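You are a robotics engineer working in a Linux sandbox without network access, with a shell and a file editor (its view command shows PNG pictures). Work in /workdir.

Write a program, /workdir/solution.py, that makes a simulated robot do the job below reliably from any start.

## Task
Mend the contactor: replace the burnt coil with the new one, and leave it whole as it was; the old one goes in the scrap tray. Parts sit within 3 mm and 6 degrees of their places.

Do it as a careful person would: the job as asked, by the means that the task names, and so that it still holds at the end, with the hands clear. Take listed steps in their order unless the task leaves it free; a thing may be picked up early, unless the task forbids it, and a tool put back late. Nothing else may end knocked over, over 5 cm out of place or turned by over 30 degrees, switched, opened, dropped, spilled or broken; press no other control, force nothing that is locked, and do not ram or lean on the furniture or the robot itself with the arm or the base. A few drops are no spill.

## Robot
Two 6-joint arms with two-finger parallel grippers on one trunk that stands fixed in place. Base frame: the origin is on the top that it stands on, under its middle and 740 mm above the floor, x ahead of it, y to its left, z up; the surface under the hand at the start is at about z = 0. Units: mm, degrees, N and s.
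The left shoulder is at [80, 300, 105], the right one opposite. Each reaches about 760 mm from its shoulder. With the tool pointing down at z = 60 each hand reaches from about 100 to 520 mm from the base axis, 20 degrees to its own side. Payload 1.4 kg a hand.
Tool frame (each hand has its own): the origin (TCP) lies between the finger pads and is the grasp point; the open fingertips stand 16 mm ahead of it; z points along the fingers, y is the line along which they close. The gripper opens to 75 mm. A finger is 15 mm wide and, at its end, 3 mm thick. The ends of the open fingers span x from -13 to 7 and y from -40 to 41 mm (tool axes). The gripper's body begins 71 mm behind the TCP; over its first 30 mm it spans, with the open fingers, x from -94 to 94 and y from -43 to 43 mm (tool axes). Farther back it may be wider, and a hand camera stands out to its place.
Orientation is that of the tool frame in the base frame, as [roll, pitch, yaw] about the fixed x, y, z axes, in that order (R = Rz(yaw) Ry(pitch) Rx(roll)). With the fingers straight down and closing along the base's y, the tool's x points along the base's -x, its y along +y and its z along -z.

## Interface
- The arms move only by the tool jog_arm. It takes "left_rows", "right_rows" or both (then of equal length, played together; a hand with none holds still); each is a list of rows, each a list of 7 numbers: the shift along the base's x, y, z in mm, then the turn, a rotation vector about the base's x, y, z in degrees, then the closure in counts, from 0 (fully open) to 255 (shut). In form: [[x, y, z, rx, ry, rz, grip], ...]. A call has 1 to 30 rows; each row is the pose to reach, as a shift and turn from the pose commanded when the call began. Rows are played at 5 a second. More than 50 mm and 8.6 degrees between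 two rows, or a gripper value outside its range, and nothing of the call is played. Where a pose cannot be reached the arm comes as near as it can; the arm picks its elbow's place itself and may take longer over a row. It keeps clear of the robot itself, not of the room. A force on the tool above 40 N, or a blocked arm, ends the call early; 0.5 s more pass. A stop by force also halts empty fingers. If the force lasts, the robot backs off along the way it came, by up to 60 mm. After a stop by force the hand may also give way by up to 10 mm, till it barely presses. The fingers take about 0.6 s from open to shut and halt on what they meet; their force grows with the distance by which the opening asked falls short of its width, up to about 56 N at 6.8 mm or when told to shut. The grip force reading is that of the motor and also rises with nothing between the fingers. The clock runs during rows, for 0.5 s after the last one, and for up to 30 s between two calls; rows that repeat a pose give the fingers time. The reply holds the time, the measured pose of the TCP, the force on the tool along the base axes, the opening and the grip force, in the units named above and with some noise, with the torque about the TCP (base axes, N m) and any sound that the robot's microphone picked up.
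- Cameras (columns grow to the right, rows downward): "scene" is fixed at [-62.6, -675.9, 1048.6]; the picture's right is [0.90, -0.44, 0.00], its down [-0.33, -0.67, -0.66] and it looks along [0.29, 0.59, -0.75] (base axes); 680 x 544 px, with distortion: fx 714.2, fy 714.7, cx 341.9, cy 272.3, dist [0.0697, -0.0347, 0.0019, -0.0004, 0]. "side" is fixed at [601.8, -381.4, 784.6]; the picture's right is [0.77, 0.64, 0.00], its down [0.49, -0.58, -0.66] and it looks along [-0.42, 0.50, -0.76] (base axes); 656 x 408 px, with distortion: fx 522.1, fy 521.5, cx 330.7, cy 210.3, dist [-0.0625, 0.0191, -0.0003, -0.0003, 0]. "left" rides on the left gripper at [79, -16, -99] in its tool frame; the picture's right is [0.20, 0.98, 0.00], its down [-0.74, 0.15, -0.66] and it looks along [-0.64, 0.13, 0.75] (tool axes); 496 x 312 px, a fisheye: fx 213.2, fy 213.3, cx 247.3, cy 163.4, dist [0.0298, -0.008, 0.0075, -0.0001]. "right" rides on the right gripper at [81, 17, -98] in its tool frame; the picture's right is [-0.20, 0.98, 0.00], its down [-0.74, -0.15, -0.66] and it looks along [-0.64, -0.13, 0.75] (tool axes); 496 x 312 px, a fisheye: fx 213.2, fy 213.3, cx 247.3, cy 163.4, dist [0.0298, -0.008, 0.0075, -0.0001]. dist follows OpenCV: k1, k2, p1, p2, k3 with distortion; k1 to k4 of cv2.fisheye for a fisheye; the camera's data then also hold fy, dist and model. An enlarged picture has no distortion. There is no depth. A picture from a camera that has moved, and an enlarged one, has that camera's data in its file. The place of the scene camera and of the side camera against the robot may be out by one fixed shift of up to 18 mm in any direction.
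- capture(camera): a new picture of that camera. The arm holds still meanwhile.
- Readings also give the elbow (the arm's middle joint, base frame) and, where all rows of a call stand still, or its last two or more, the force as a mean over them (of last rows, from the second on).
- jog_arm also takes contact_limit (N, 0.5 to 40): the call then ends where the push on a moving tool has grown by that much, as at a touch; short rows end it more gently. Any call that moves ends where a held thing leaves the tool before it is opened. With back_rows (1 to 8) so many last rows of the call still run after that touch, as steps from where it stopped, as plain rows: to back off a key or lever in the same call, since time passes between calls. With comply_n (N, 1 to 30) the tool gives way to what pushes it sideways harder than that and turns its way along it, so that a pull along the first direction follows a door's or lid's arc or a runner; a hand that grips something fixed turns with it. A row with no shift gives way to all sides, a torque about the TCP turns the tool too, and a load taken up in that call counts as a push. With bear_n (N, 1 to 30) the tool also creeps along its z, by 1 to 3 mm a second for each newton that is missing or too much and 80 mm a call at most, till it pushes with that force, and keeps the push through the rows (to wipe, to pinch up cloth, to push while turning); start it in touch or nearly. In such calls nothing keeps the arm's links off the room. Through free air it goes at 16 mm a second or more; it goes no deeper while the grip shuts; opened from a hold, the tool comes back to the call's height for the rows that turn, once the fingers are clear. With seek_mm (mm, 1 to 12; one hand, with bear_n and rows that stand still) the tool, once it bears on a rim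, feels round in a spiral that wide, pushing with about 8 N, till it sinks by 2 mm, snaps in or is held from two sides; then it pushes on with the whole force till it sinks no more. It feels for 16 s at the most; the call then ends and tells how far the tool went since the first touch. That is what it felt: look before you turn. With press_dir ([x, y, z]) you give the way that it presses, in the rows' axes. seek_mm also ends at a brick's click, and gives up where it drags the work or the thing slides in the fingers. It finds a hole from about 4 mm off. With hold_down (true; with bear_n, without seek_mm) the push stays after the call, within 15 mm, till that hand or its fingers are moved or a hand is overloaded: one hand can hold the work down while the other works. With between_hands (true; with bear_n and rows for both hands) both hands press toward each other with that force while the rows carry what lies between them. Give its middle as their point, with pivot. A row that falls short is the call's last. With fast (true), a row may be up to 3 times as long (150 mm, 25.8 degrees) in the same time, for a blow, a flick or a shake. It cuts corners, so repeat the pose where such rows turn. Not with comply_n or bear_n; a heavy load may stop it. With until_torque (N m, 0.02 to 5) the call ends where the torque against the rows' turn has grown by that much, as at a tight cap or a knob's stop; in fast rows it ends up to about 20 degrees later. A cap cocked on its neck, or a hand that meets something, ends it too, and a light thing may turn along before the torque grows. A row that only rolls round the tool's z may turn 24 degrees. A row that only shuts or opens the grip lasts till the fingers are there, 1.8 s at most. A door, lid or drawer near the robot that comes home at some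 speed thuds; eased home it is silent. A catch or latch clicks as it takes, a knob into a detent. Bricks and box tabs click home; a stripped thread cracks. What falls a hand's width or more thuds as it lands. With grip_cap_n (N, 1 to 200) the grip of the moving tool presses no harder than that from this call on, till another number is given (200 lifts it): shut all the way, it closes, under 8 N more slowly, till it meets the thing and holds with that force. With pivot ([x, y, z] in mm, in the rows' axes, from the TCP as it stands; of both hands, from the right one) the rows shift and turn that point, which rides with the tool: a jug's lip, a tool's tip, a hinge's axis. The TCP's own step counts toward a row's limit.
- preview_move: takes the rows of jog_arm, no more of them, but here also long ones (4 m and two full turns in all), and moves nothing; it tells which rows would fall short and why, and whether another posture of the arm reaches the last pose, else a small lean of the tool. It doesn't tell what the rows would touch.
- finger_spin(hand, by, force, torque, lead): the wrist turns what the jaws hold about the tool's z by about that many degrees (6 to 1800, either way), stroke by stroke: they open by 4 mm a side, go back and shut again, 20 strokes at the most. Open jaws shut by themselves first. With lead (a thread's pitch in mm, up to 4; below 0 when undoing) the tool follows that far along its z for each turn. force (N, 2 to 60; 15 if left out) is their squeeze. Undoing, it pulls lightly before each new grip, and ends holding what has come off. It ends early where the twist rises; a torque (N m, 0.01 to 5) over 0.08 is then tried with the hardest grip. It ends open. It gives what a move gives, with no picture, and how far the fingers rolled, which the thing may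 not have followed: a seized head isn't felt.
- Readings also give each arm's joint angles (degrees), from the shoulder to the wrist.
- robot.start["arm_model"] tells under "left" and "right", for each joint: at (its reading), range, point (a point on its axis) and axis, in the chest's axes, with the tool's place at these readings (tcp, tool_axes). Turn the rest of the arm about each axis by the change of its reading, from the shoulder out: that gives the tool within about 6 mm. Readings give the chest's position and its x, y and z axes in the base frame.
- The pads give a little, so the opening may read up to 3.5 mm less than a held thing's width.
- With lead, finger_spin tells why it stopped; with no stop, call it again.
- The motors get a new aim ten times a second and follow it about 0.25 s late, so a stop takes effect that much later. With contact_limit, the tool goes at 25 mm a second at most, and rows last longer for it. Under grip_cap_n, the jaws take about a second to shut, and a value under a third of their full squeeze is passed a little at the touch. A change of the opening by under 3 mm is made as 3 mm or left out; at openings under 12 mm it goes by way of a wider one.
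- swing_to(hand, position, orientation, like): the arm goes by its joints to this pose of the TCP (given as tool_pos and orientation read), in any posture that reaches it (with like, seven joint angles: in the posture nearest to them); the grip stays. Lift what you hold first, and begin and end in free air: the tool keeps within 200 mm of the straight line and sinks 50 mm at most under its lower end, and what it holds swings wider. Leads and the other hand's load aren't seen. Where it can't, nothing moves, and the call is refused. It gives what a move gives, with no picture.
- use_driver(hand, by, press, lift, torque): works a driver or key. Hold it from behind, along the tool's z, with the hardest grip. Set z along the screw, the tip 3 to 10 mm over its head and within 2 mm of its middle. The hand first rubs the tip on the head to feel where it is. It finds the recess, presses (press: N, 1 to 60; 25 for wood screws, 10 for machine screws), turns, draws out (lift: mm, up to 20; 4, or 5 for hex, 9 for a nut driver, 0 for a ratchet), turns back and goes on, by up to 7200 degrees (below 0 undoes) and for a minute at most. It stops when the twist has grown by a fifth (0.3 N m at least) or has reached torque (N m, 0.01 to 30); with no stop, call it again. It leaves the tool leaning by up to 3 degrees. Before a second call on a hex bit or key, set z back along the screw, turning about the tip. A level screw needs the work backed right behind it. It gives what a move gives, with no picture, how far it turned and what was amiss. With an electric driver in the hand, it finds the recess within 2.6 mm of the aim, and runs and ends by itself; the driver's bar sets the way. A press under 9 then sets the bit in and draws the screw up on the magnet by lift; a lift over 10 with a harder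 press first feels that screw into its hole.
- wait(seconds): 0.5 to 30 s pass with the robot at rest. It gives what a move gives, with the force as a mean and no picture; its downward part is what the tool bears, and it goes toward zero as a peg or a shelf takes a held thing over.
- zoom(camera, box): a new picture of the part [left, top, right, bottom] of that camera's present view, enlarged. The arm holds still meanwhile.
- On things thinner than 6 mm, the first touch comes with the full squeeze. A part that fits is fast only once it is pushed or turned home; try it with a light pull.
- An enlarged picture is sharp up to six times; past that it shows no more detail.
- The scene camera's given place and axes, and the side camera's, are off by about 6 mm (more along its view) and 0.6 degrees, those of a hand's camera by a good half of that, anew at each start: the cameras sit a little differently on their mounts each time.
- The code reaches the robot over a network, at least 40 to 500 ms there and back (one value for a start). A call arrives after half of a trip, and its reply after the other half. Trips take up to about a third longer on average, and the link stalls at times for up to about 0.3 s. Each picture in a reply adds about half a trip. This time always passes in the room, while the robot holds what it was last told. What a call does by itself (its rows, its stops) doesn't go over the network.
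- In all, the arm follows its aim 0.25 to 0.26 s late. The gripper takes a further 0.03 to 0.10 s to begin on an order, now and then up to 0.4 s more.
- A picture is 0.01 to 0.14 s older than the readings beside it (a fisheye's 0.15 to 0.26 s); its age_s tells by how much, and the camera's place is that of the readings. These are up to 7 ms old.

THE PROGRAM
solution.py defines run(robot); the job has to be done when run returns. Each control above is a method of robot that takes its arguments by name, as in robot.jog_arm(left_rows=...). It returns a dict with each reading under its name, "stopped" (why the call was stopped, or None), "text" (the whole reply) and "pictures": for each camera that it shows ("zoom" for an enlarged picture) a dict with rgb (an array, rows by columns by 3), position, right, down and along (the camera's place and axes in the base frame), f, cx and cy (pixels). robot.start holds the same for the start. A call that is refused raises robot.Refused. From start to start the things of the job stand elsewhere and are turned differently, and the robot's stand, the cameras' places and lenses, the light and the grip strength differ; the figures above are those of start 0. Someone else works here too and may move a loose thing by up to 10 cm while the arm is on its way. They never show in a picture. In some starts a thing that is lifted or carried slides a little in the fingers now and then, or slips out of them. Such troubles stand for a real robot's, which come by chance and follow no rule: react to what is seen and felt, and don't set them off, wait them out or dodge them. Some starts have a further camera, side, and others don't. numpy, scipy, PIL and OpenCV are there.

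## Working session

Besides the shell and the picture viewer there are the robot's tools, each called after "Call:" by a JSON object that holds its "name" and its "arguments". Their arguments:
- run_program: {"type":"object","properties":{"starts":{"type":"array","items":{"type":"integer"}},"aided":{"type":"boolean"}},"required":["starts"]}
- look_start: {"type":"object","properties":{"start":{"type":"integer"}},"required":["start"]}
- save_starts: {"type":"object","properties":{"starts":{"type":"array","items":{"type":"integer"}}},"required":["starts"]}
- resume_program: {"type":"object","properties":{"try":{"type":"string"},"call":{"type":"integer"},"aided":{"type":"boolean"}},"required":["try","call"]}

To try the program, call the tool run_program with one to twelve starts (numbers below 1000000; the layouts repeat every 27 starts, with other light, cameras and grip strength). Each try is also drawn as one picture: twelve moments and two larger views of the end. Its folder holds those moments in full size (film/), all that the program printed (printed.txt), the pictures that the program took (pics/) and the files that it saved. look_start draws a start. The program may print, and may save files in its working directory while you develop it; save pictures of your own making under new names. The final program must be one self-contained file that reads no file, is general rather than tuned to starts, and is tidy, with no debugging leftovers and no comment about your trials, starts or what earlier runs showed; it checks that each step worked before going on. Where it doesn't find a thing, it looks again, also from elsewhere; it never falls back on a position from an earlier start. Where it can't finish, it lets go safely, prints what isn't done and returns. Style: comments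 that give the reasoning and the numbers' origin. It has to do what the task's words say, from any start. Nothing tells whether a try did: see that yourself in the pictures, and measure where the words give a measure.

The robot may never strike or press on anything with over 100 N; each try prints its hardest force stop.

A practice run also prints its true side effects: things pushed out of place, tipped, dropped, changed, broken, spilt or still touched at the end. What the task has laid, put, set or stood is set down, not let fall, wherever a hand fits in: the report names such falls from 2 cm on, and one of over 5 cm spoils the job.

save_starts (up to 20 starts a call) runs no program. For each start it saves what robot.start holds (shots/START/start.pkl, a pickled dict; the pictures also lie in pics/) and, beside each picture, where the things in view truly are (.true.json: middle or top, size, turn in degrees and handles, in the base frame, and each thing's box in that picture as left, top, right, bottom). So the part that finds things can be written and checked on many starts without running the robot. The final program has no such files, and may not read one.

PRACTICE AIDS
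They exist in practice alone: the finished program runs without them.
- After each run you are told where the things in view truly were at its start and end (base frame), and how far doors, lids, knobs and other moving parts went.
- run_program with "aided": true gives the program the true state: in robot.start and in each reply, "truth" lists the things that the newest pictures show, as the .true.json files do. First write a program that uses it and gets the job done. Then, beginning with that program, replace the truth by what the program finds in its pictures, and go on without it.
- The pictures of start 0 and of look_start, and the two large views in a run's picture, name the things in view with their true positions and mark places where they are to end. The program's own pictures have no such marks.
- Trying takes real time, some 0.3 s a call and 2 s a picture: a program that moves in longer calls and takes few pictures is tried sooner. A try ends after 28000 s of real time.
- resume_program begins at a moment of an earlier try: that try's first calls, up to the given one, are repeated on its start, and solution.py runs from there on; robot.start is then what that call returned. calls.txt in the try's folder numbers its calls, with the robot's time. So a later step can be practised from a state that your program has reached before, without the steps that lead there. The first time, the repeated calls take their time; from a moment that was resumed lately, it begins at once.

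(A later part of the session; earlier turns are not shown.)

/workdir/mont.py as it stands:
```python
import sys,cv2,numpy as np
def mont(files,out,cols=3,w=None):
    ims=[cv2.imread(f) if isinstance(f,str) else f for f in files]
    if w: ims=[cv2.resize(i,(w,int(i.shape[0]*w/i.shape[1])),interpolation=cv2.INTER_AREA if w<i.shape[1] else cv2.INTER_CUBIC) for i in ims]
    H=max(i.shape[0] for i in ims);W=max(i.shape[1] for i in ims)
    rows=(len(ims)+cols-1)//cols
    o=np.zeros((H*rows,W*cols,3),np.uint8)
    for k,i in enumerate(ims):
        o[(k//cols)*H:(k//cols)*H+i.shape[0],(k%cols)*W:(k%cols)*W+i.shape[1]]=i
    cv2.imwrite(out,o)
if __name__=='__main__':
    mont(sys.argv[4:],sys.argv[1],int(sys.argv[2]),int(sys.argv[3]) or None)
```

View /workdir/v/a.png

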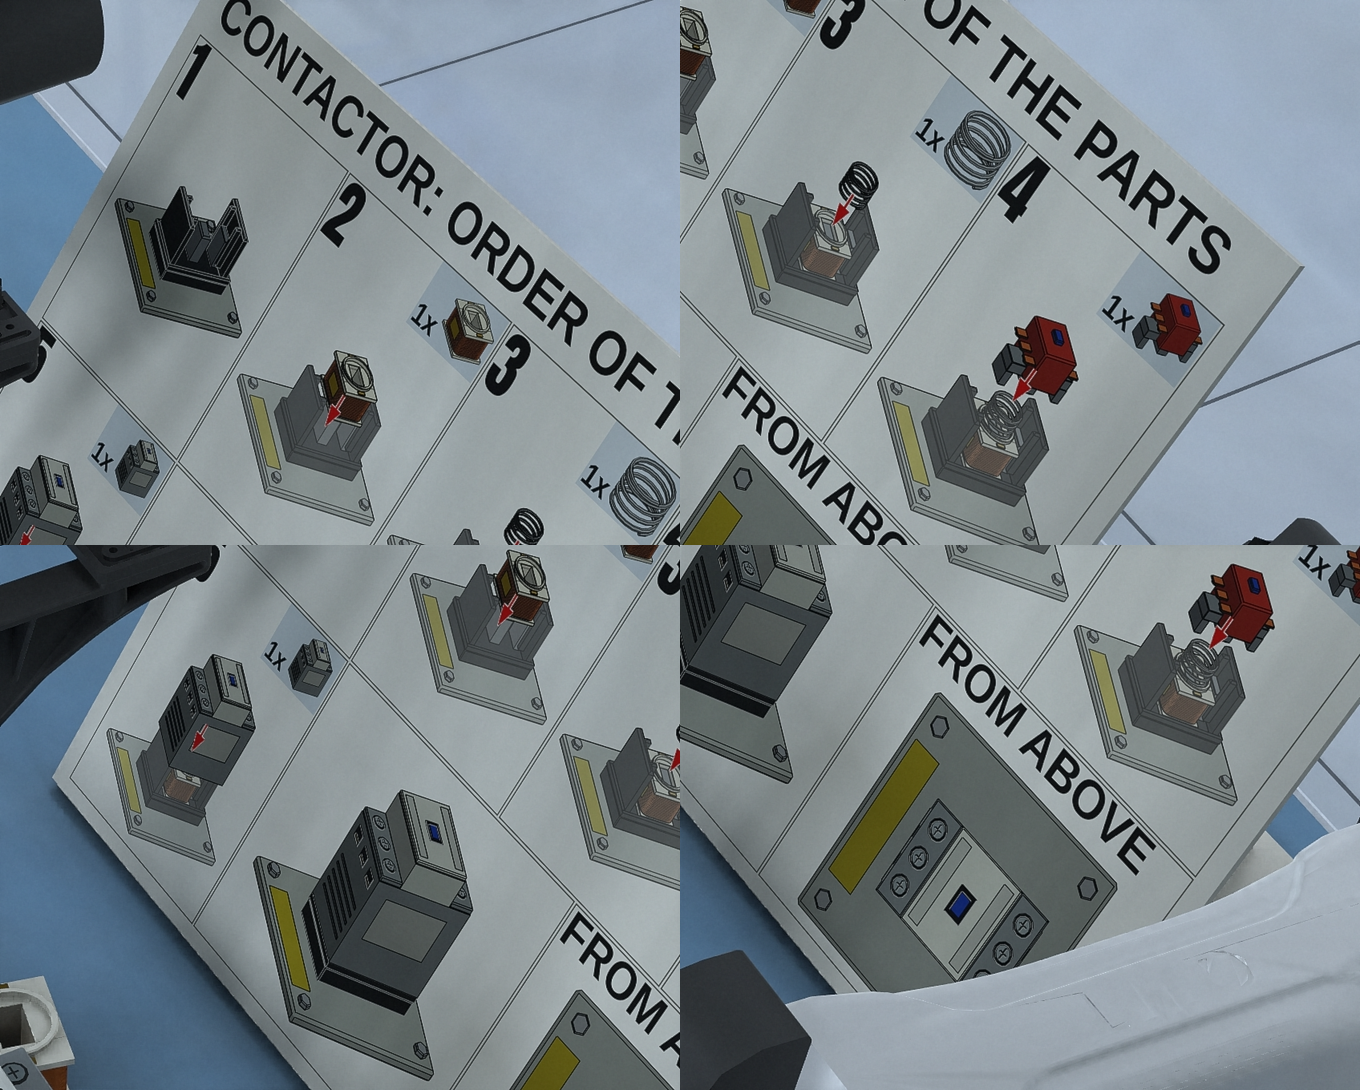

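View /workdir/v/b.png

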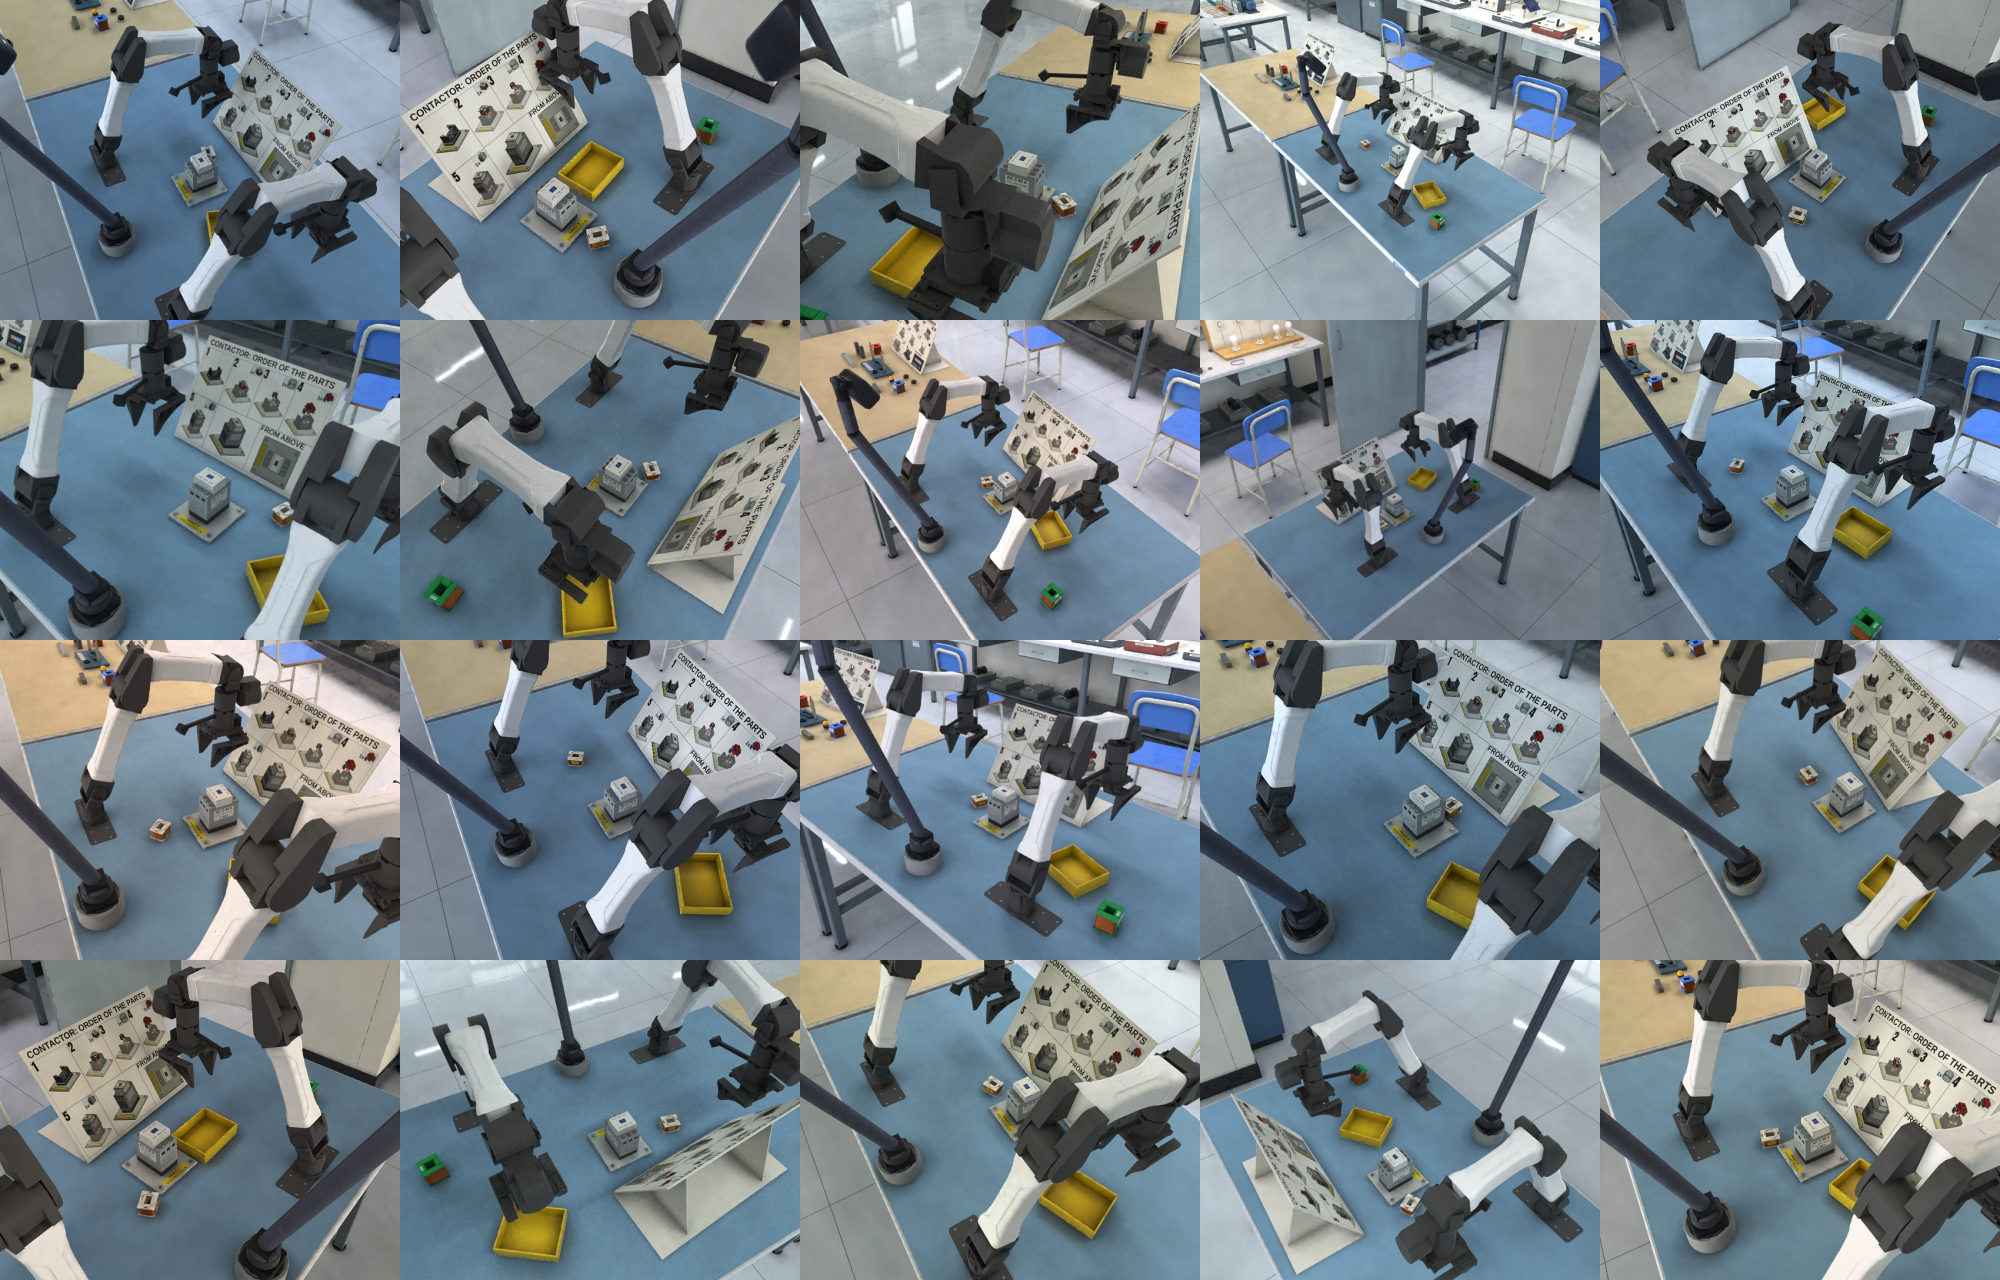

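```bash
cd /workdir; cat > kin.py <<'E'
import numpy as np, pickle
from scipy.spatial.transform import Rotation as Rot
def rv(v): return Rot.from_rotvec(np.radians(v)).as_matrix()
def pose(R,p):
    T=np.eye(4);T[:3,:3]=R;T[:3,3]=p;return T
DOWN=np.diag([-1.,1,-1])
class Kin:
    def __init__(s,start,hand):
        m=start['arm_model'][hand]
        keep=[i for i,a in enumerate(m['axis']) if np.linalg.norm(a)>.5]
        s.keep=keep
        c=np.array(start['chest position'])
        s.at=np.array(m['at'])[keep];s.rng=np.array(m['range'])[keep]
        s.pt=np.array(m['point'])[keep]+c;s.ax=np.array(m['axis'])[keep]
        s.ax/=np.linalg.norm(s.ax,axis=1)[:,None]
        s.T0=pose(Rot.from_matrix(np.array(m['tool_axes']).T).as_matrix(),np.array(m['tcp'])+c)
    def fk(s,q):
        T=np.eye(4);P=[];A=[]
        for i in range(6):
            P.append(T[:3,:3]@s.pt[i]+T[:3,3]);A.append(T[:3,:3]@s.ax[i])
            R=rv(s.ax[i]*(q[i]-s.at[i]))
            T=T@pose(R,s.pt[i]-R@s.pt[i])
        return T@s.T0,np.array(P),np.array(A)
    def ik(s,G,q=None):
        q=s.at.copy() if q is None else q.copy()
        for it in range(60):
            T,P,A=s.fk(q)
            e=np.r_[G[:3,3]-T[:3,3],200*Rot.from_matrix(G[:3,:3]@T[:3,:3].T).as_rotvec()]
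            if np.linalg.norm(e)<.05: break
            J=np.r_[np.cross(A,T[:3,3]-P).T,200*A.T]
            d=np.degrees(np.linalg.solve(J.T@J+30*np.eye(6),J.T@e))
            q+=d*min(1,20/np.abs(d).max())
        return q,np.linalg.norm(e)
if __name__=='__main__':
    st=pickle.load(open('shots/0/start.pkl','rb'));print(st.keys())
    K={h:Kin(st,h) for h in('left','right')}
    np.set_printoptions(precision=0,suppress=True)
    for x,y in [(250,-70),(250,30),(250,130),(300,-20),(300,30),(350,-70),(350,-20),(350,30),(350,80),(350,130)]:
        for h in K:
            o=[]
            for p in (0,5,10,15,20,25,30):
                zm=-1;q=None
                for z in range(20,300,5):
                    q,e=K[h].ik(pose(rv([0,-p,0])@DOWN,[x,y,z]),q)
                    if e>.5 or (q<K[h].rng[:,0]+2).any() or (q>K[h].rng[:,1]-2).any() or q[2]<15: break
                    zm=z
                o.append(zm)
            print(x,y,h,o,q)
E
python3 kin.py
```

```text
dict_keys(['stopped', 'text', 'time', 'left_tool_pos', 'left_orientation', 'left_contact_force', 'left_ft_torque', 'left_grip_width', 'left_grip_force', 'left_joint angles', 'left_elbow', 'right_tool_pos', 'right_orientation', 'right_contact_force', 'right_ft_torque', 'right_grip_width', 'right_grip_force', 'right_joint angles', 'right_elbow', 'chest position', 'chest axes', 'pictures', 'arm_model'])
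250 -70 left [105, 120, 135, 150, 165, 175, 190] [ 69.  30.  51.  87. 118.  66.]
250 -70 right [160, 175, 190, 205, 215, 230, 245] [ 58.   2.  74.  87. 115.  54.]
250 30 left [155, 170, 180, 195, 205, 220, 235] [ 62.   9.  69.  87. 116.  58.]
250 30 right [130, 145, 160, 170, 185, 200, 210] [ 66.  20.  60.  87. 117.  63.]
250 130 left [170, 185, 195, 210, 225, 240, 255] [ 50.  -8.  81.  87. 112.  45.]
250 130 right [50, 70, 85, 100, 115, 125, 140] [ 71.  44.  38.  87. 118.  69.]
300 -20 left [115, 135, 150, 170, 185, 200, 220] [ 59.  25.  51.  87. 115.  55.]
300 -20 right [135, 155, 170, 185, 205, 220, 240] [ 55.  17.  57.  87. 114.  51.]
300 30 left [140, 155, 175, 190, 210, 225, 240] [ 54.  15.  60.  86. 114.  50.]
300 30 right [110, 130, 145, 165, 180, 195, 215] [ 59.  27.  50.  87. 115.  56.]
350 -70 left [35, 65, 90, 115, 135, 155, 180] [ 57.  44.  30.  89. 115.  53.]
350 -70 right [130, 155, 175, 195, 215, 235, 255] [ 43.  16.  55.  86. 110.  39.]
350 -20 left [85, 110, 130, 155, 175, 195, 215] [ 53.  32.  41.  87. 113.  49.]
350 -20 right [110, 130, 155, 175, 195, 215, 235] [ 49.  25.  48.  86. 112.  45.]
350 30 left [115, 135, 160, 180, 200, 220, 240] [ 48.  23.  49.  87. 112.  44.]
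350 30 right [75, 100, 125, 145, 165, 190, 210] [ 53.  35.  38.  88. 114.  49.]
350 80 left [135, 155, 175, 200, 220, 240, 260] [ 42.  15.  55.  87. 110.  38.]
350 80 right [20, 50, 80, 105, 125, 150, 170] [ 57.  46.  29.  88. 115.  53.]
350 130 left [145, 170, 190, 210, 235, 255, 275] [ 35.   9.  59.  87. 107.  31.]
350 130 right [-1, -1, -1, 30, 60, 85, 110] [ 60.  61.  14.  89. 116.  57.]
```

```bash
cd /workdir; cat > dev0.py <<'E'
import numpy as np, pickle, sys
from scipy.spatial.transform import Rotation as Rot
sys.path.insert(0,'/workdir')
np.set_printoptions(precision=1,suppress=True,linewidth=200)
def rv(v): return Rot.from_rotvec(np.radians(v)).as_matrix()
def pose(R,p):
    T=np.eye(4);T[:3,:3]=R;T[:3,3]=p;return T
DOWN=np.diag([-1.,1,-1])
def tp(p,pitch=0,yaw=0): return pose(rv([0,0,yaw])@rv([0,-pitch,0])@DOWN,p)
LOG=[]
class Arm:
    def __init__(s,robot,hand,grip=0):
        s.rb=robot;s.h=hand;s.r=robot.start;s.grip=grip
    def T(s):
        return pose(Rot.from_euler('xyz',s.r[s.h+'_orientation'],degrees=True).as_matrix(),s.r[s.h+'_tool_pos'])
    def show(s,tag=''):
        r=s.r;h=s.h
        print(tag,'t',r['time'],'p',r[h+'_tool_pos'],'o',r[h+'_orientation'],'F',r[h+'_contact_force'],'w',r[h+'_grip_width'],r[h+'_grip_force'],'stop',r['stopped'],list(r.get('pictures',{})))
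    def jog(s,rows,tag='',**k):
        s.r=s.rb.jog_arm(**{s.h+'_rows':[[float(x) for x in r] for r in rows]},**k);s.show(tag);return s.r
    def rel(s,d,w=(0,0,0),step=25,hold=1,tag='rel',**k):
        d=np.array(d,float);w=np.array(w,float)
        n=int(max(1,np.ceil(np.linalg.norm(d)/step),np.ceil(np.linalg.norm(w)/6)))
        rows=[[*(d*i/n),*(w*i/n),s.grip] for i in list(range(1,n+1))+[n]*hold]
        return s.jog(rows,tag,**k)
    def go(s,G,it=2,tol=1,**k):
        for i in range(it):
            T=s.T();d=G[:3,3]-T[:3,3];w=np.degrees(Rot.from_matrix(G[:3,:3]@T[:3,:3].T).as_rotvec())
            if i and np.linalg.norm(d)<tol and np.linalg.norm(w)<tol/2: break
            s.rel(d,w,tag='go',**k)
    def setgrip(s,g,**k):
        s.grip=g;return s.jog([[0]*6+[g]]*3,'grip',**k)
    def zoom(s,box,cam=None):
        r=s.rb.zoom(camera=cam or s.h,box=box);LOG.append(r);return r
    def cap(s,cam=None):
        r=s.rb.capture(camera=cam or s.h);LOG.append(r);return r
E
cat > solution.py <<'E'
import sys;sys.path.insert(0,'/workdir')
from dev0 import *
def run(robot):
    a=Arm(robot,'left')
    a.go(tp([330,250,190],20),it=1)
    print(a.r['text'])
    a.go(tp([300,80,170],20),it=4,tol=.3)
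    r=a.cap();print({k:v for k,v in r.items() if k!='pictures'})
    r=a.zoom([100,0,400,190]);print(r['text'],{k:v for k,v in r['pictures']['zoom'].items() if k!='rgb'})
    a.go(tp([300,80,130],20),it=4,tol=.3)
    a.cap();a.zoom([100,20,400,210]);a.zoom([170,60,330,220])
    a.go(tp([300,80,92],20),it=4,tol=.3)
    a.cap();a.zoom([100,20,400,210])
E
```

```text
(no output)
```

Call:
{"name": "run_program", "arguments": {"starts": [0], "aided": true}}

```text
start 0: the program ran to its end; ended at 17 s after 20 calls; force stops 0; side effects: none; picture: runs/003_start0/film.png
truly, at the start (base frame, mm): new coil middle [371.0, 173.0, 16.0], turned 78.0 degrees; contactor cover middle [300.0, 80.0, 69.0], turned -90.0 degrees; scrap tray top [285.0, -127.0, 3.0], turned -109.0 degrees; scrap tray middle [285.0, -127.0, 18.0], turned -109.0 degrees; leaflet middle [567.0, 107.0, 133.0], turned -88.0 degrees; green coil middle [150.0, -380.0, 25.0], turned 9.0 degrees
truly, at the end (base frame, mm): new coil middle [371.0, 173.0, 16.0], turned 78.0 degrees; contactor cover middle [300.0, 80.0, 69.0], turned -90.0 degrees; scrap tray top [285.0, -127.0, 3.0], turned -109.0 degrees; scrap tray middle [285.0, -127.0, 18.0], turned -109.0 degrees; leaflet middle [567.0, 107.0, 133.0], turned -88.0 degrees; green coil middle [150.0, -380.0, 25.0], turned 9.0 degrees
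.7, 81.6, 89.7, 0.7]
right_elbow: [196.9, -299.1, 342.1]
left joints allow a turn about the tool's z of: [140.0, -110.0]
chest position: [-0.0, 0.2, 104.9]
chest axes: [[1.0, 0.0, 0.0], [0.0, 1.0, 0.0], [0.0, 0.0, 1.0]]
go t 4.0 p [298.5, 82.1, 168.7] o [-179.9, 20.0, 180.0] F [-1.7, 0.8, -1.5] w 75.0 0.1 stop None []
go t 5.0 p [300.5, 79.3, 169.4] o [-179.8, 20.0, 180.0] F [-1.3, 1.7, -1.1] w 75.0 0.0 stop None []
go t 6.1 p [300.4, 79.7, 169.4] o [-179.9, 20.0, 180.0] F [-0.7, 1.0, -2.0] w 75.0 0.1 stop None []
go t 7.1 p [300.4, 80.0, 170.6] o [179.7, 20.3, -179.9] F [-1.4, 2.0, -2.2] w 75.0 0.0 stop None []
{'stopped': None, 'text': 'taken', 'taken': '', 'truth': [{'name': 'new coil', 'centre': [371.0, 173.0, 16.0], 'size': [46.0, 38.0, 31.0], 'yaw': 78.0, 'tilt': 0, 'foot_top_z': [0.0, 31.0]}, {'name': 'contactor cover', 'centre': [300.0, 80.0, 69.0], 'size': [56.0, 84.0, 89.0], 'yaw': -90.0, 'tilt': 0, 'foot_top_z': [24.0, 113.0]}, {'name': 'scrap tray', 'top': [285.0, -127.0, 3.0], 'size': [128.0, 98.0], 'yaw': -109.0}, {'name': 'scrap tray', 'centre': [285.0, -127.0, 18.0], 'size': [140.0, 110.0, 35.0], 'yaw': -109.0, 'tilt': 0, 'foot_top_z': [0.0, 35.0]}, {'name': 'green coil', 'centre': [150.0, -380.0, 25.0], 'size': [50.0, 50.0, 50.0], 'yaw': 9.0, 'tilt': 0, 'foot_top_z': [0.0, 50.0]}, {'name': 'leaflet', 'centre': [567.0, 107.0, 133.0], 'size': [420.0, 193.0, 265.0], 'yaw': -88.0, 'tilt': 0, 'foot_top_z': [0.0, 265.0]}]}
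1.08 times; it has an f, cx and cy of its own {'position': array([191.3,  63.7, 235.1]), 'right': array([-0.2,  1. , -0.1]), 'down': array([0.5, 0.2, 0.9]), 'along': array([ 0.9,  0.1, -0.5]), 'f': 230.3, 'cx': 241.2, 'cy': 366.8, 'age_s': 0.165}
go t 8.7 p [300.4, 80.0, 129.5] o [179.2, 19.6, 179.9] F [1.0, -2.0, 0.3] w 75.0 0.1 stop None []
go t 9.7 p [300.0, 80.5, 129.0] o [179.8, 20.1, -179.8] F [2.3, -2.4, 2.3] w 75.0 0.1 stop None []
go t 10.7 p [300.0, 80.4, 128.5] o [179.8, 20.1, -180.0] F [0.9, -1.5, 0.2] w 75.0 0.1 stop None []
go t 11.7 p [299.4, 80.0, 128.7] o [179.8, 20.0, 179.9] F [-0.6, 0.2, -1.5] w 75.0 0.0 stop None []
go t 13.5 p [301.7, 78.4, 98.1] o [-179.1, 20.4, -179.5] F [0.0, -1.4, 1.2] w 75.0 0.1 stop None []
go t 14.5 p [299.4, 80.7, 92.4] o [-179.7, 20.0, 180.0] F [1.3, -0.8, 0.0] w 75.0 0.2 stop None []
go t 15.5 p [299.8, 80.2, 92.4] o [-179.6, 20.1, -179.9] F [0.4, -1.1, 1.8] w 75.0 0.0 stop None []
go t 16.6 p [298.7, 80.8, 89.2] o [179.6, 19.6, 179.7] F [-1.7, 1.5, -1.3] w 75.0 0.1 stop None []
```

```bash
cd /workdir; ls runs/003_start0/pics; head -30 runs/003_start0/printed.txt; cat runs/003_start0/calls.txt | cut -c1-150; python3 mont.py v/a.png 3 0 $(ls runs/003_start0/pics/*.png | grep -v /000_)
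```

```text
000_left.json
000_left.png
000_right.json
000_right.png
000_scene.json
000_scene.png
000_side.json
000_side.png
007_left.json
007_left.png
008_zoom.json
008_zoom.png
014_left.json
014_left.png
015_zoom.json
015_zoom.png
016_zoom.json
016_zoom.png
022_left.json
022_left.png
023_zoom.json
023_zoom.png
go t 1.8 p [329.7, 249.1, 191.7] o [-179.7, 19.7, 179.8] F [1.2, 0.6, 0.4] w 75.0 0.0 stop None []
time: 1.8
left_tool_pos: [329.7, 249.1, 191.7]
left_orientation: [-179.7, 19.7, 179.8]
left_contact_force: [1.2, 0.6, 0.4]
left_ft_torque: [-0.05, 0.01, -0.04]
left_grip_width: 75.0
left_grip_force: 0.0
left_joint angles: [11.1, -6.2, 0.0, 94.9, 71.8, 93.4, 10.3]
left_elbow: [52.1, 301.9, 368.1]
right_tool_pos: [398.2, -295.8, 119.5]
right_orientation: [179.7, -1.5, 179.7]
right_contact_force: [-0.2, -0.2, -0.5]
right_ft_torque: [-0.05, 0.02, -0.01]
right_grip_width: 75.0
right_grip_force: 0.1
right_joint angles: [0.4, 26.3, 0.0, 73.7, 81.6, 89.7, 0.7]
right_elbow: [196.9, -299.1, 342.1]
left joints allow a turn about the tool's z of: [140.0, -110.0]
chest position: [-0.0, 0.2, 104.9]
chest axes: [[1.0, 0.0, 0.0], [0.0, 1.0, 0.0], [0.0, 0.0, 1.0]]
go t 4.0 p [298.5, 82.1, 168.7] o [-179.9, 20.0, 180.0] F [-1.7, 0.8, -1.5] w 75.0 0.1 stop None []
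go t 5.0 p [300.5, 79.3, 169.4] o [-179.8, 20.0, 180.0] F [-1.3, 1.7, -1.1] w 75.0 0.0 stop None []
go t 6.1 p [300.4, 79.7, 169.4] o [-179.9, 20.0, 180.0] F [-0.7, 1.0, -2.0] w 75.0 0.1 stop None []
go t 7.1 p [300.4, 80.0, 170.6] o [179.7, 20.3, -179.9] F [-1.4, 2.0, -2.2] w 75.0 0.0 stop None []
{'stopped': None, 'text': 'taken', 'taken': '', 'truth': [{'name': 'new coil', 'centre': [371.0, 173.0, 16.0], 'size': [46.0, 38.0, 31.0], 'yaw': 78.0, 'tilt': 0, 'foot_top_z': [0.0, 31.0]}, {'name': 'contactor cover', 'centre': [300.0, 80.0, 69.0], 'size': [56.0, 84.0, 89.0], 'yaw': -90.0, 'tilt': 0, 'foot_top_z': [24.0, 113.0]}, {'name': 'scrap tray', 'top': [285.0, -127.0, 3.0], 'size': [128.0, 98.0], 'yaw': -109.0}, {'name': 'scrap tray', 'centre': [285.0, -127.0, 18.0], 'size': [140.0, 110.0, 35.0], 'yaw': -109.0, 'tilt': 0, 'foot_top_z': [0.0, 35.0]}, {'name': 'green coil', 'centre': [150.0, -380.0, 25.0], 'size': [50.0, 50.0, 50.0], 'yaw': 9.0, 'tilt': 0, 'foot_top_z': [0.0, 50.0]}, {'name': 'leaflet', 'centre': [567.0, 107.0, 133.0], 'size': [420.0, 193.0, 265.0], 'yaw': -88.0, 'tilt': 0, 'foot_top_z': [0.0, 265.0]}]}
1.08 times; it has an f, cx and cy of its own {'position': array([191.3,  63.7, 235.1]), 'right': array([-0.2,  1. , -0.1]), 'down': array([0.5, 0.2, 0.9]), 'along': array([ 0.9,  0.1, -0.5]), 'f': 230.3, 'cx': 241.2, 'cy': 366.8, 'age_s': 0.165}
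go t 8.7 p [300.4, 80.0, 129.5] o [179.2, 19.6, 179.9] F [1.0, -2.0, 0.3] w 75.0 0.1 stop None []
go t 9.7 p [300.0, 80.5, 129.0] o [179.8, 20.1, -179.8] F [2.3, -2.4, 2.3] w 75.0 0.1 stop None []
go t 10.7 p [300.0, 80.4, 128.5] o [179.8, 20.1, -180.0] F [0.9, -1.5, 0.2] w 75.0 0.1 stop None []
1 1.8 s jog_arm
2 4.0 s jog_arm
3 5.0 s jog_arm
4 6.1 s jog_arm
5 7.1 s jog_arm
6 7.2 s capture
7 7.3 s zoom
8 8.7 s jog_arm
9 9.7 s jog_arm
10 10.7 s jog_arm
11 11.7 s jog_arm
12 11.8 s capture
13 12.0 s zoom
14 12.2 s zoom
15 13.5 s jog_arm
16 14.5 s jog_arm
17 15.5 s jog_arm
18 16.6 s jog_arm
19 16.8 s capture
20 16.9 s zoom
```

View /workdir/v/a.png

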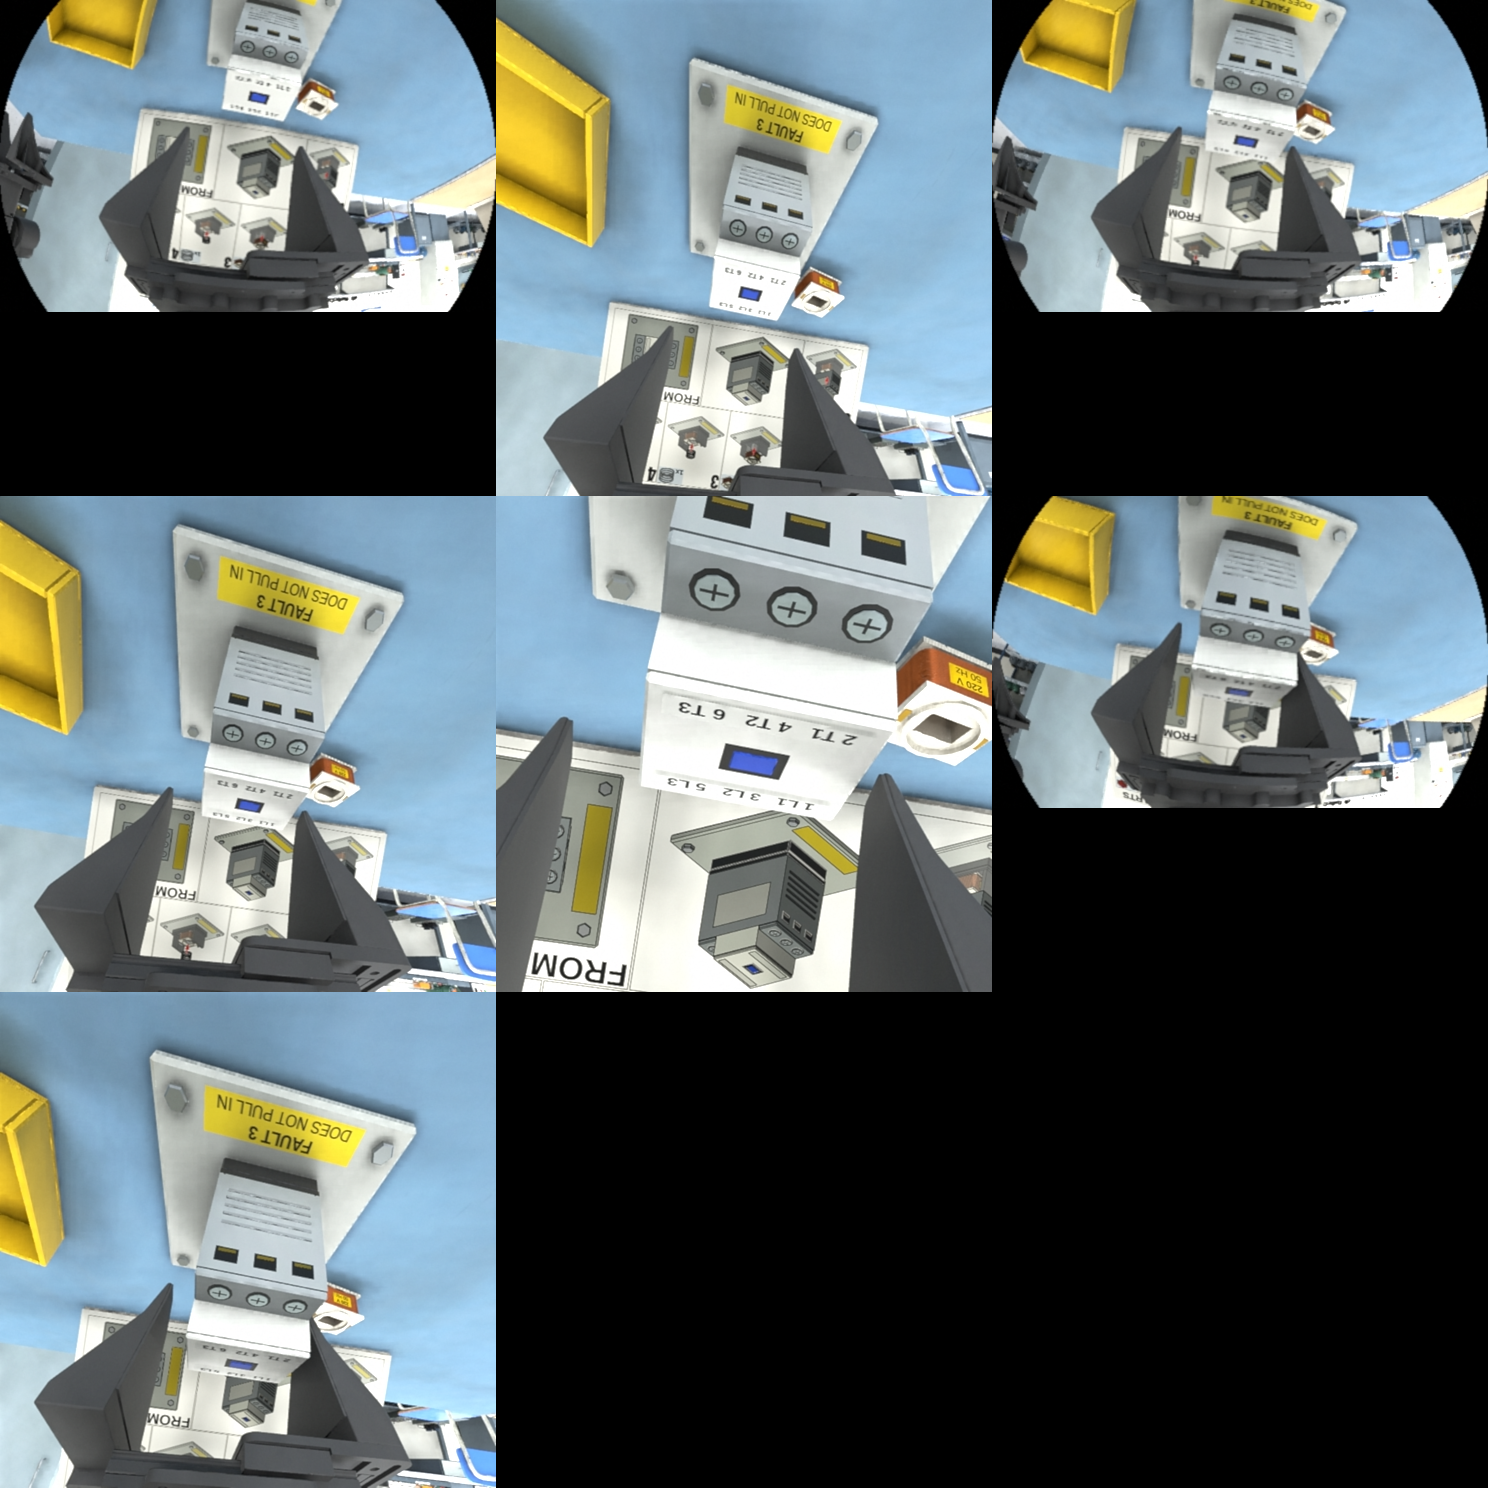

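```bash
cd /workdir; cat > meas.py <<'E'
import json,numpy as np,cv2
np.set_printoptions(precision=1,suppress=True,linewidth=200)
def load(p):
    j=json.load(open(p+'.json'));j['rgb']=cv2.imread(p+'.png')[:,:,::-1].copy();return j
def ray(j,u,v):
    return np.array(j['right'])*(u-j['cx'])/j['f']+np.array(j['down'])*(v-j['cy'])/j['f']+np.array(j['along'])
def onp(j,u,v,z,ax=2):
    d=ray(j,u,v);p=np.array(j['position']);return p+d*(z-p[ax])/d[ax]
if __name__=='__main__':
    j=load('runs/002_start0/pics/006_zoom')
    top=[onp(j,*q,113) for q in [(262,124),(368,85),(437,183),(327,228)]]
    c=np.mean(top,0)*[1,1,0];j['position']=np.array(j['position'])-c
    print(c,np.array(top)-c)
    for n,q in [('top fr',(327,228)),('shoulder',(328,262)),('shoulder f',(279,282)),('sh b',(484,204)),('bot f',(283,394)),('bot b',(480,318))]: print(n,onp(j,*q,-28,1))
    for n,q in [('base f top',(284,396)),('base f',(285,418)),('base b',(478,343))]: print(n,onp(j,*q,-28,1))
    for z in (6,8):
        print(z,[onp(j,*q,z) for q in [(111,286),(249,524),(563,398)]])
        print('  label',[onp(j,*q,z) for q in [(146,320),(189,306),(272,452),(231,468)]])
        print('  bolts',[onp(j,*q,z+4) for q in [(148,288),(262,483),(523,379)]])
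    print('screws',[onp(j,*q,97) for q in [(251,185),(270,215),(291,246),(408,126),(449,187)]])
    print('blue',[onp(j,*q,113) for q in [(326,143),(354,133),(371,160),(344,172)]])
    print('label',[onp(j,*q,-28,1) for q in [(315,288),(450,237),(448,292),(316,343)]])
    print('holes',[onp(j,*q,-42,0) for q in [(221,201),(234,219),(234,236),(222,218),(261,262),(273,296)]])
E
python3 meas.py
```

```text
[299.4  59.6   0. ] [[-22.1  27.4 113. ]
 [ 21.8  27.6 113. ]
 [ 22.8 -26.7 113. ]
 [-22.5 -28.3 113. ]]
top fr [-22.4 -28.  112.6]
shoulder [-22.1 -28.   93.2]
shoulder f [-41.8 -28.   92.4]
sh b [ 42.2 -28.   92.5]
bot f [-41.3 -28.   25. ]
bot b [ 42.7 -28.   24.4]
base f top [-40.9 -28.   23.6]
base f [-40.7 -28.    9.6]
base b [ 42.4 -28.    9. ]
6 [array([-73.4,  63.4,   6. ]), array([-72.9, -64.1,   6. ]), array([ 60.4, -64.1,   6. ])]
  label [array([-67.9,  41.6,   6. ]), array([-49.9,  40.6,   6. ]), array([-51. , -37.9,   6. ]), array([-68.1, -37.8,   6. ])]
  bolts [array([-61.8,  53. ,  10. ]), array([-61.7, -51.9,  10. ]), array([ 49.4, -51.9,  10. ])]
8 [array([-73.9,  61.9,   8. ]), array([-73.4, -65.3,   8. ]), array([ 59.6, -65.4,   8. ])]
  label [array([-68.5,  40.2,   8. ]), array([-50.5,  39.1,   8. ]), array([-51.5, -39.2,   8. ]), array([-68.6, -39.1,   8. ])]
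  bolts [array([-62.4,  51.5,  12. ]), array([-62.2, -53.2,  12. ]), array([ 48.6, -53.2,  12. ])]
screws [array([-32.8,  14.9,  97. ]), array([-32.7,  -1.3,  97. ]), array([-32.2, -18.1,  97. ]), array([32.5, 15.3, 97. ]), array([ 32.5, -18.3,  97. ])]
blue [array([ -5. ,   8.6, 113. ]), array([  6.5,   8.4, 113. ]), array([  6.2,  -6.2, 113. ]), array([ -5.2,  -7. , 113. ])]
label [array([-27.4, -28. ,  81.1]), array([ 28.3, -28. ,  80.8]), array([ 28.3, -28. ,  48.3]), array([-27.3, -28. ,  48.3])]
holes [array([-42. ,  22.3,  84.8]), array([-42. ,  10.7,  86.8]), array([-42. ,  11.3,  76.2]), array([-42. ,  22.1,  75.2]), array([-42. , -12.8,  87.3]), array([-42. , -22.7,  78.5])]
```

```bash
cd /workdir; python3 - <<'E'
import pickle,numpy as np
from kin import *
np.set_printoptions(precision=2,suppress=True,linewidth=200)
for i in range(20):
    s=pickle.load(open(f'shots/{i}/start.pkl','rb'))
    for h in ('left','right'):
        p=s['pictures'][h];R=Rot.from_euler('xyz',s[h+'_orientation'],degrees=True).as_matrix()
        if h=='left' or i<5: print(i,h,R.T@(p['position']-s[h+'_tool_pos']),R.T@p['along'],R.T@p['right'],p['f'],p['cx'],p['cy'],p['rgb'].shape, s['chest position'],s['pictures']['scene']['f'],s['pictures']['side']['position'])
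print({k:v for k,v in p.items() if k!='rgb'})
E
python3 mont.py v/b.png 5 400 $(for i in $(seq 0 9); do echo shots/$i/pics/000_left.png  shots/$i/pics/000_right.png; done)
```

```text
0 left [ 79.68 -15.89 -98.15] [-0.64  0.13  0.75] [0.2  0.98 0.  ] 213.2 247.3 163.4 (312, 496, 3) [-0.0, 0.2, 104.9] 714.2 [ 601.8 -381.4  784.6]
0 right [ 79.98  17.11 -98.62] [-0.64 -0.13  0.75] [-0.2   0.98  0.  ] 213.2 247.3 163.4 (312, 496, 3) [-0.0, 0.2, 104.9] 714.2 [ 601.8 -381.4  784.6]
1 left [ 78.21 -16.42 -98.47] [-0.64  0.13  0.75] [ 0.2   0.98 -0.  ] 213.2 247.3 163.4 (312, 496, 3) [0.0, -0.1, 104.9] 714.2 [-531.9  762.8 1394.4]
1 right [ 79.81  15.86 -99.6 ] [-0.64 -0.13  0.75] [-0.2   0.98 -0.  ] 213.2 247.3 163.4 (312, 496, 3) [0.0, -0.1, 104.9] 714.2 [-531.9  762.8 1394.4]
2 left [ 78.86 -15.69 -98.47] [-0.64  0.13  0.75] [0.2  0.98 0.  ] 213.2 247.3 163.4 (312, 496, 3) [-0.1, 0.2, 104.9] 656.3 [  -70.6 -1032.5   437.7]
2 right [  78.47   16.14 -100.09] [-0.64 -0.13  0.75] [-0.2   0.98  0.  ] 213.2 247.3 163.4 (312, 496, 3) [-0.1, 0.2, 104.9] 656.3 [  -70.6 -1032.5   437.7]
3 left [ 78.99 -16.05 -98.66] [-0.64  0.13  0.75] [0.2  0.98 0.  ] 213.2 247.3 163.4 (312, 496, 3) [-0.2, -0.2, 104.9] 714.2 [-192.3 -601.6  625.6]
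3 right [ 78.64  16.07 -99.84] [-0.64 -0.13  0.75] [-0.2   0.98  0.  ] 213.2 247.3 163.4 (312, 496, 3) [-0.2, -0.2, 104.9] 714.2 [-192.3 -601.6  625.6]
4 left [ 78.79 -16.88 -97.84] [-0.64  0.13  0.75] [0.2  0.98 0.  ] 213.2 247.3 163.4 (312, 496, 3) [-0.1, -0.1, 105.1] 714.2 [-1167.6 -1025.6  1365.9]
4 right [  79.95   16.6  -100.63] [-0.64 -0.13  0.75] [-0.2   0.98  0.  ] 213.2 247.3 163.4 (312, 496, 3) [-0.1, -0.1, 105.1] 714.2 [-1167.6 -1025.6  1365.9]
5 left [ 79.29 -17.15 -97.55] [-0.64  0.13  0.75] [0.2  0.98 0.  ] 213.2 247.3 163.4 (312, 496, 3) [-0.0, 0.1, 105.0] 714.2 [-200.3  519.7  612.7]
6 left [ 79.33 -16.33 -98.42] [-0.64  0.13  0.75] [ 0.2   0.98 -0.  ] 213.2 247.3 163.4 (312, 496, 3) [-0.0, -0.1, 104.9] 590.9 [ -1.5 392.3 809.1]
7 left [ 78.78 -16.23 -98.25] [-0.64  0.13  0.75] [ 0.2   0.98 -0.  ] 213.2 247.3 163.4 (312, 496, 3) [-0.0, -0.0, 104.9] 714.2 [ -41.6 -487.2  704.5]
8 left [ 78.36 -16.28 -98.56] [-0.64  0.13  0.76] [ 0.2   0.98 -0.  ] 213.2 247.3 163.4 (312, 496, 3) [0.1, -0.1, 105.0] 714.2 [ -33.6 -588.2  727.7]
9 left [ 78.93 -16.75 -98.03] [-0.64  0.13  0.76] [0.2  0.98 0.  ] 213.2 247.3 163.4 (312, 496, 3) [0.0, -0.2, 104.9] 714.2 [ -794.9 -1478.1  1250.8]
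10 left [ 78.88 -16.15 -97.96] [-0.64  0.13  0.75] [ 0.2   0.98 -0.  ] 213.2 247.3 163.4 (312, 496, 3) [-0.1, -0.1, 104.9] 695.3 [ 894.4 -323.5  586.7]
11 left [ 78.48 -16.06 -98.48] [-0.64  0.13  0.75] [ 0.2   0.98 -0.  ] 213.2 247.3 163.4 (312, 496, 3) [-0.1, -0.2, 104.9] 596.5 [ 347.1  722.  1064.7]
12 left [ 79.44 -16.43 -98.66] [-0.64  0.13  0.75] [ 0.2   0.98 -0.  ] 213.2 247.3 163.4 (312, 496, 3) [-0.2, -0.2, 105.0] 714.2 [-205.9  379.1  749.9]
13 left [ 79.41 -16.16 -98.76] [-0.64  0.13  0.75] [0.2  0.98 0.  ] 213.2 247.3 163.4 (312, 496, 3) [0.0, 0.0, 105.1] 714.2 [ 745.2 -353.6  793.5]
14 left [ 79.14 -16.69 -98.46] [-0.64  0.13  0.76] [ 0.2   0.98 -0.  ] 213.2 247.3 163.4 (312, 496, 3) [-0.1, -0.1, 105.0] 596.1 [ 611.4 -732.3 1083.2]
15 left [ 78.66 -16.25 -98.27] [-0.64  0.13  0.75] [ 0.2   0.98 -0.  ] 213.2 247.3 163.4 (312, 496, 3) [0.1, 0.0, 105.0] 714.2 [-576.6  765.1 1301.7]
16 left [ 78.78 -16.02 -98.59] [-0.64  0.13  0.75] [0.2  0.98 0.  ] 213.2 247.3 163.4 (312, 496, 3) [-0.1, -0.1, 105.1] 597.3 [-317.7  783.1 1371. ]
17 left [ 79.53 -16.62 -98.09] [-0.64  0.13  0.75] [ 0.2   0.98 -0.  ] 213.2 247.3 163.4 (312, 496, 3) [0.0, 0.1, 104.9] 613.9 [-73.6 385.1 802.2]
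18 left [ 79.31 -16.81 -97.95] [-0.64  0.13  0.76] [ 0.2   0.98 -0.  ] 213.2 247.3 163.4 (312, 496, 3) [-0.1, 0.0, 105.0] 714.2 [ 21.2 462.2 775.7]
19 left [ 78.71 -15.86 -98.43] [-0.64  0.13  0.76] [ 0.2   0.98 -0.  ] 213.2 247.3 163.4 (312, 496, 3) [0.1, 0.1, 105.1] 667.9 [ 554.8 -412.2  764.2]
{'position': array([ 321.4, -280.1,  222.6]), 'right': array([ 0.21,  0.98, -0.  ]), 'down': array([ 0.76, -0.16,  0.63]), 'along': array([ 0.61, -0.13, -0.78]), 'f': 213.2, 'cx': 247.3, 'cy': 163.4, 'fy': 213.3, 'dist': array([ 0.03, -0.01,  0.01, -0.  ]), 'model': 'fisheye', 'age_s': 0.194}
```

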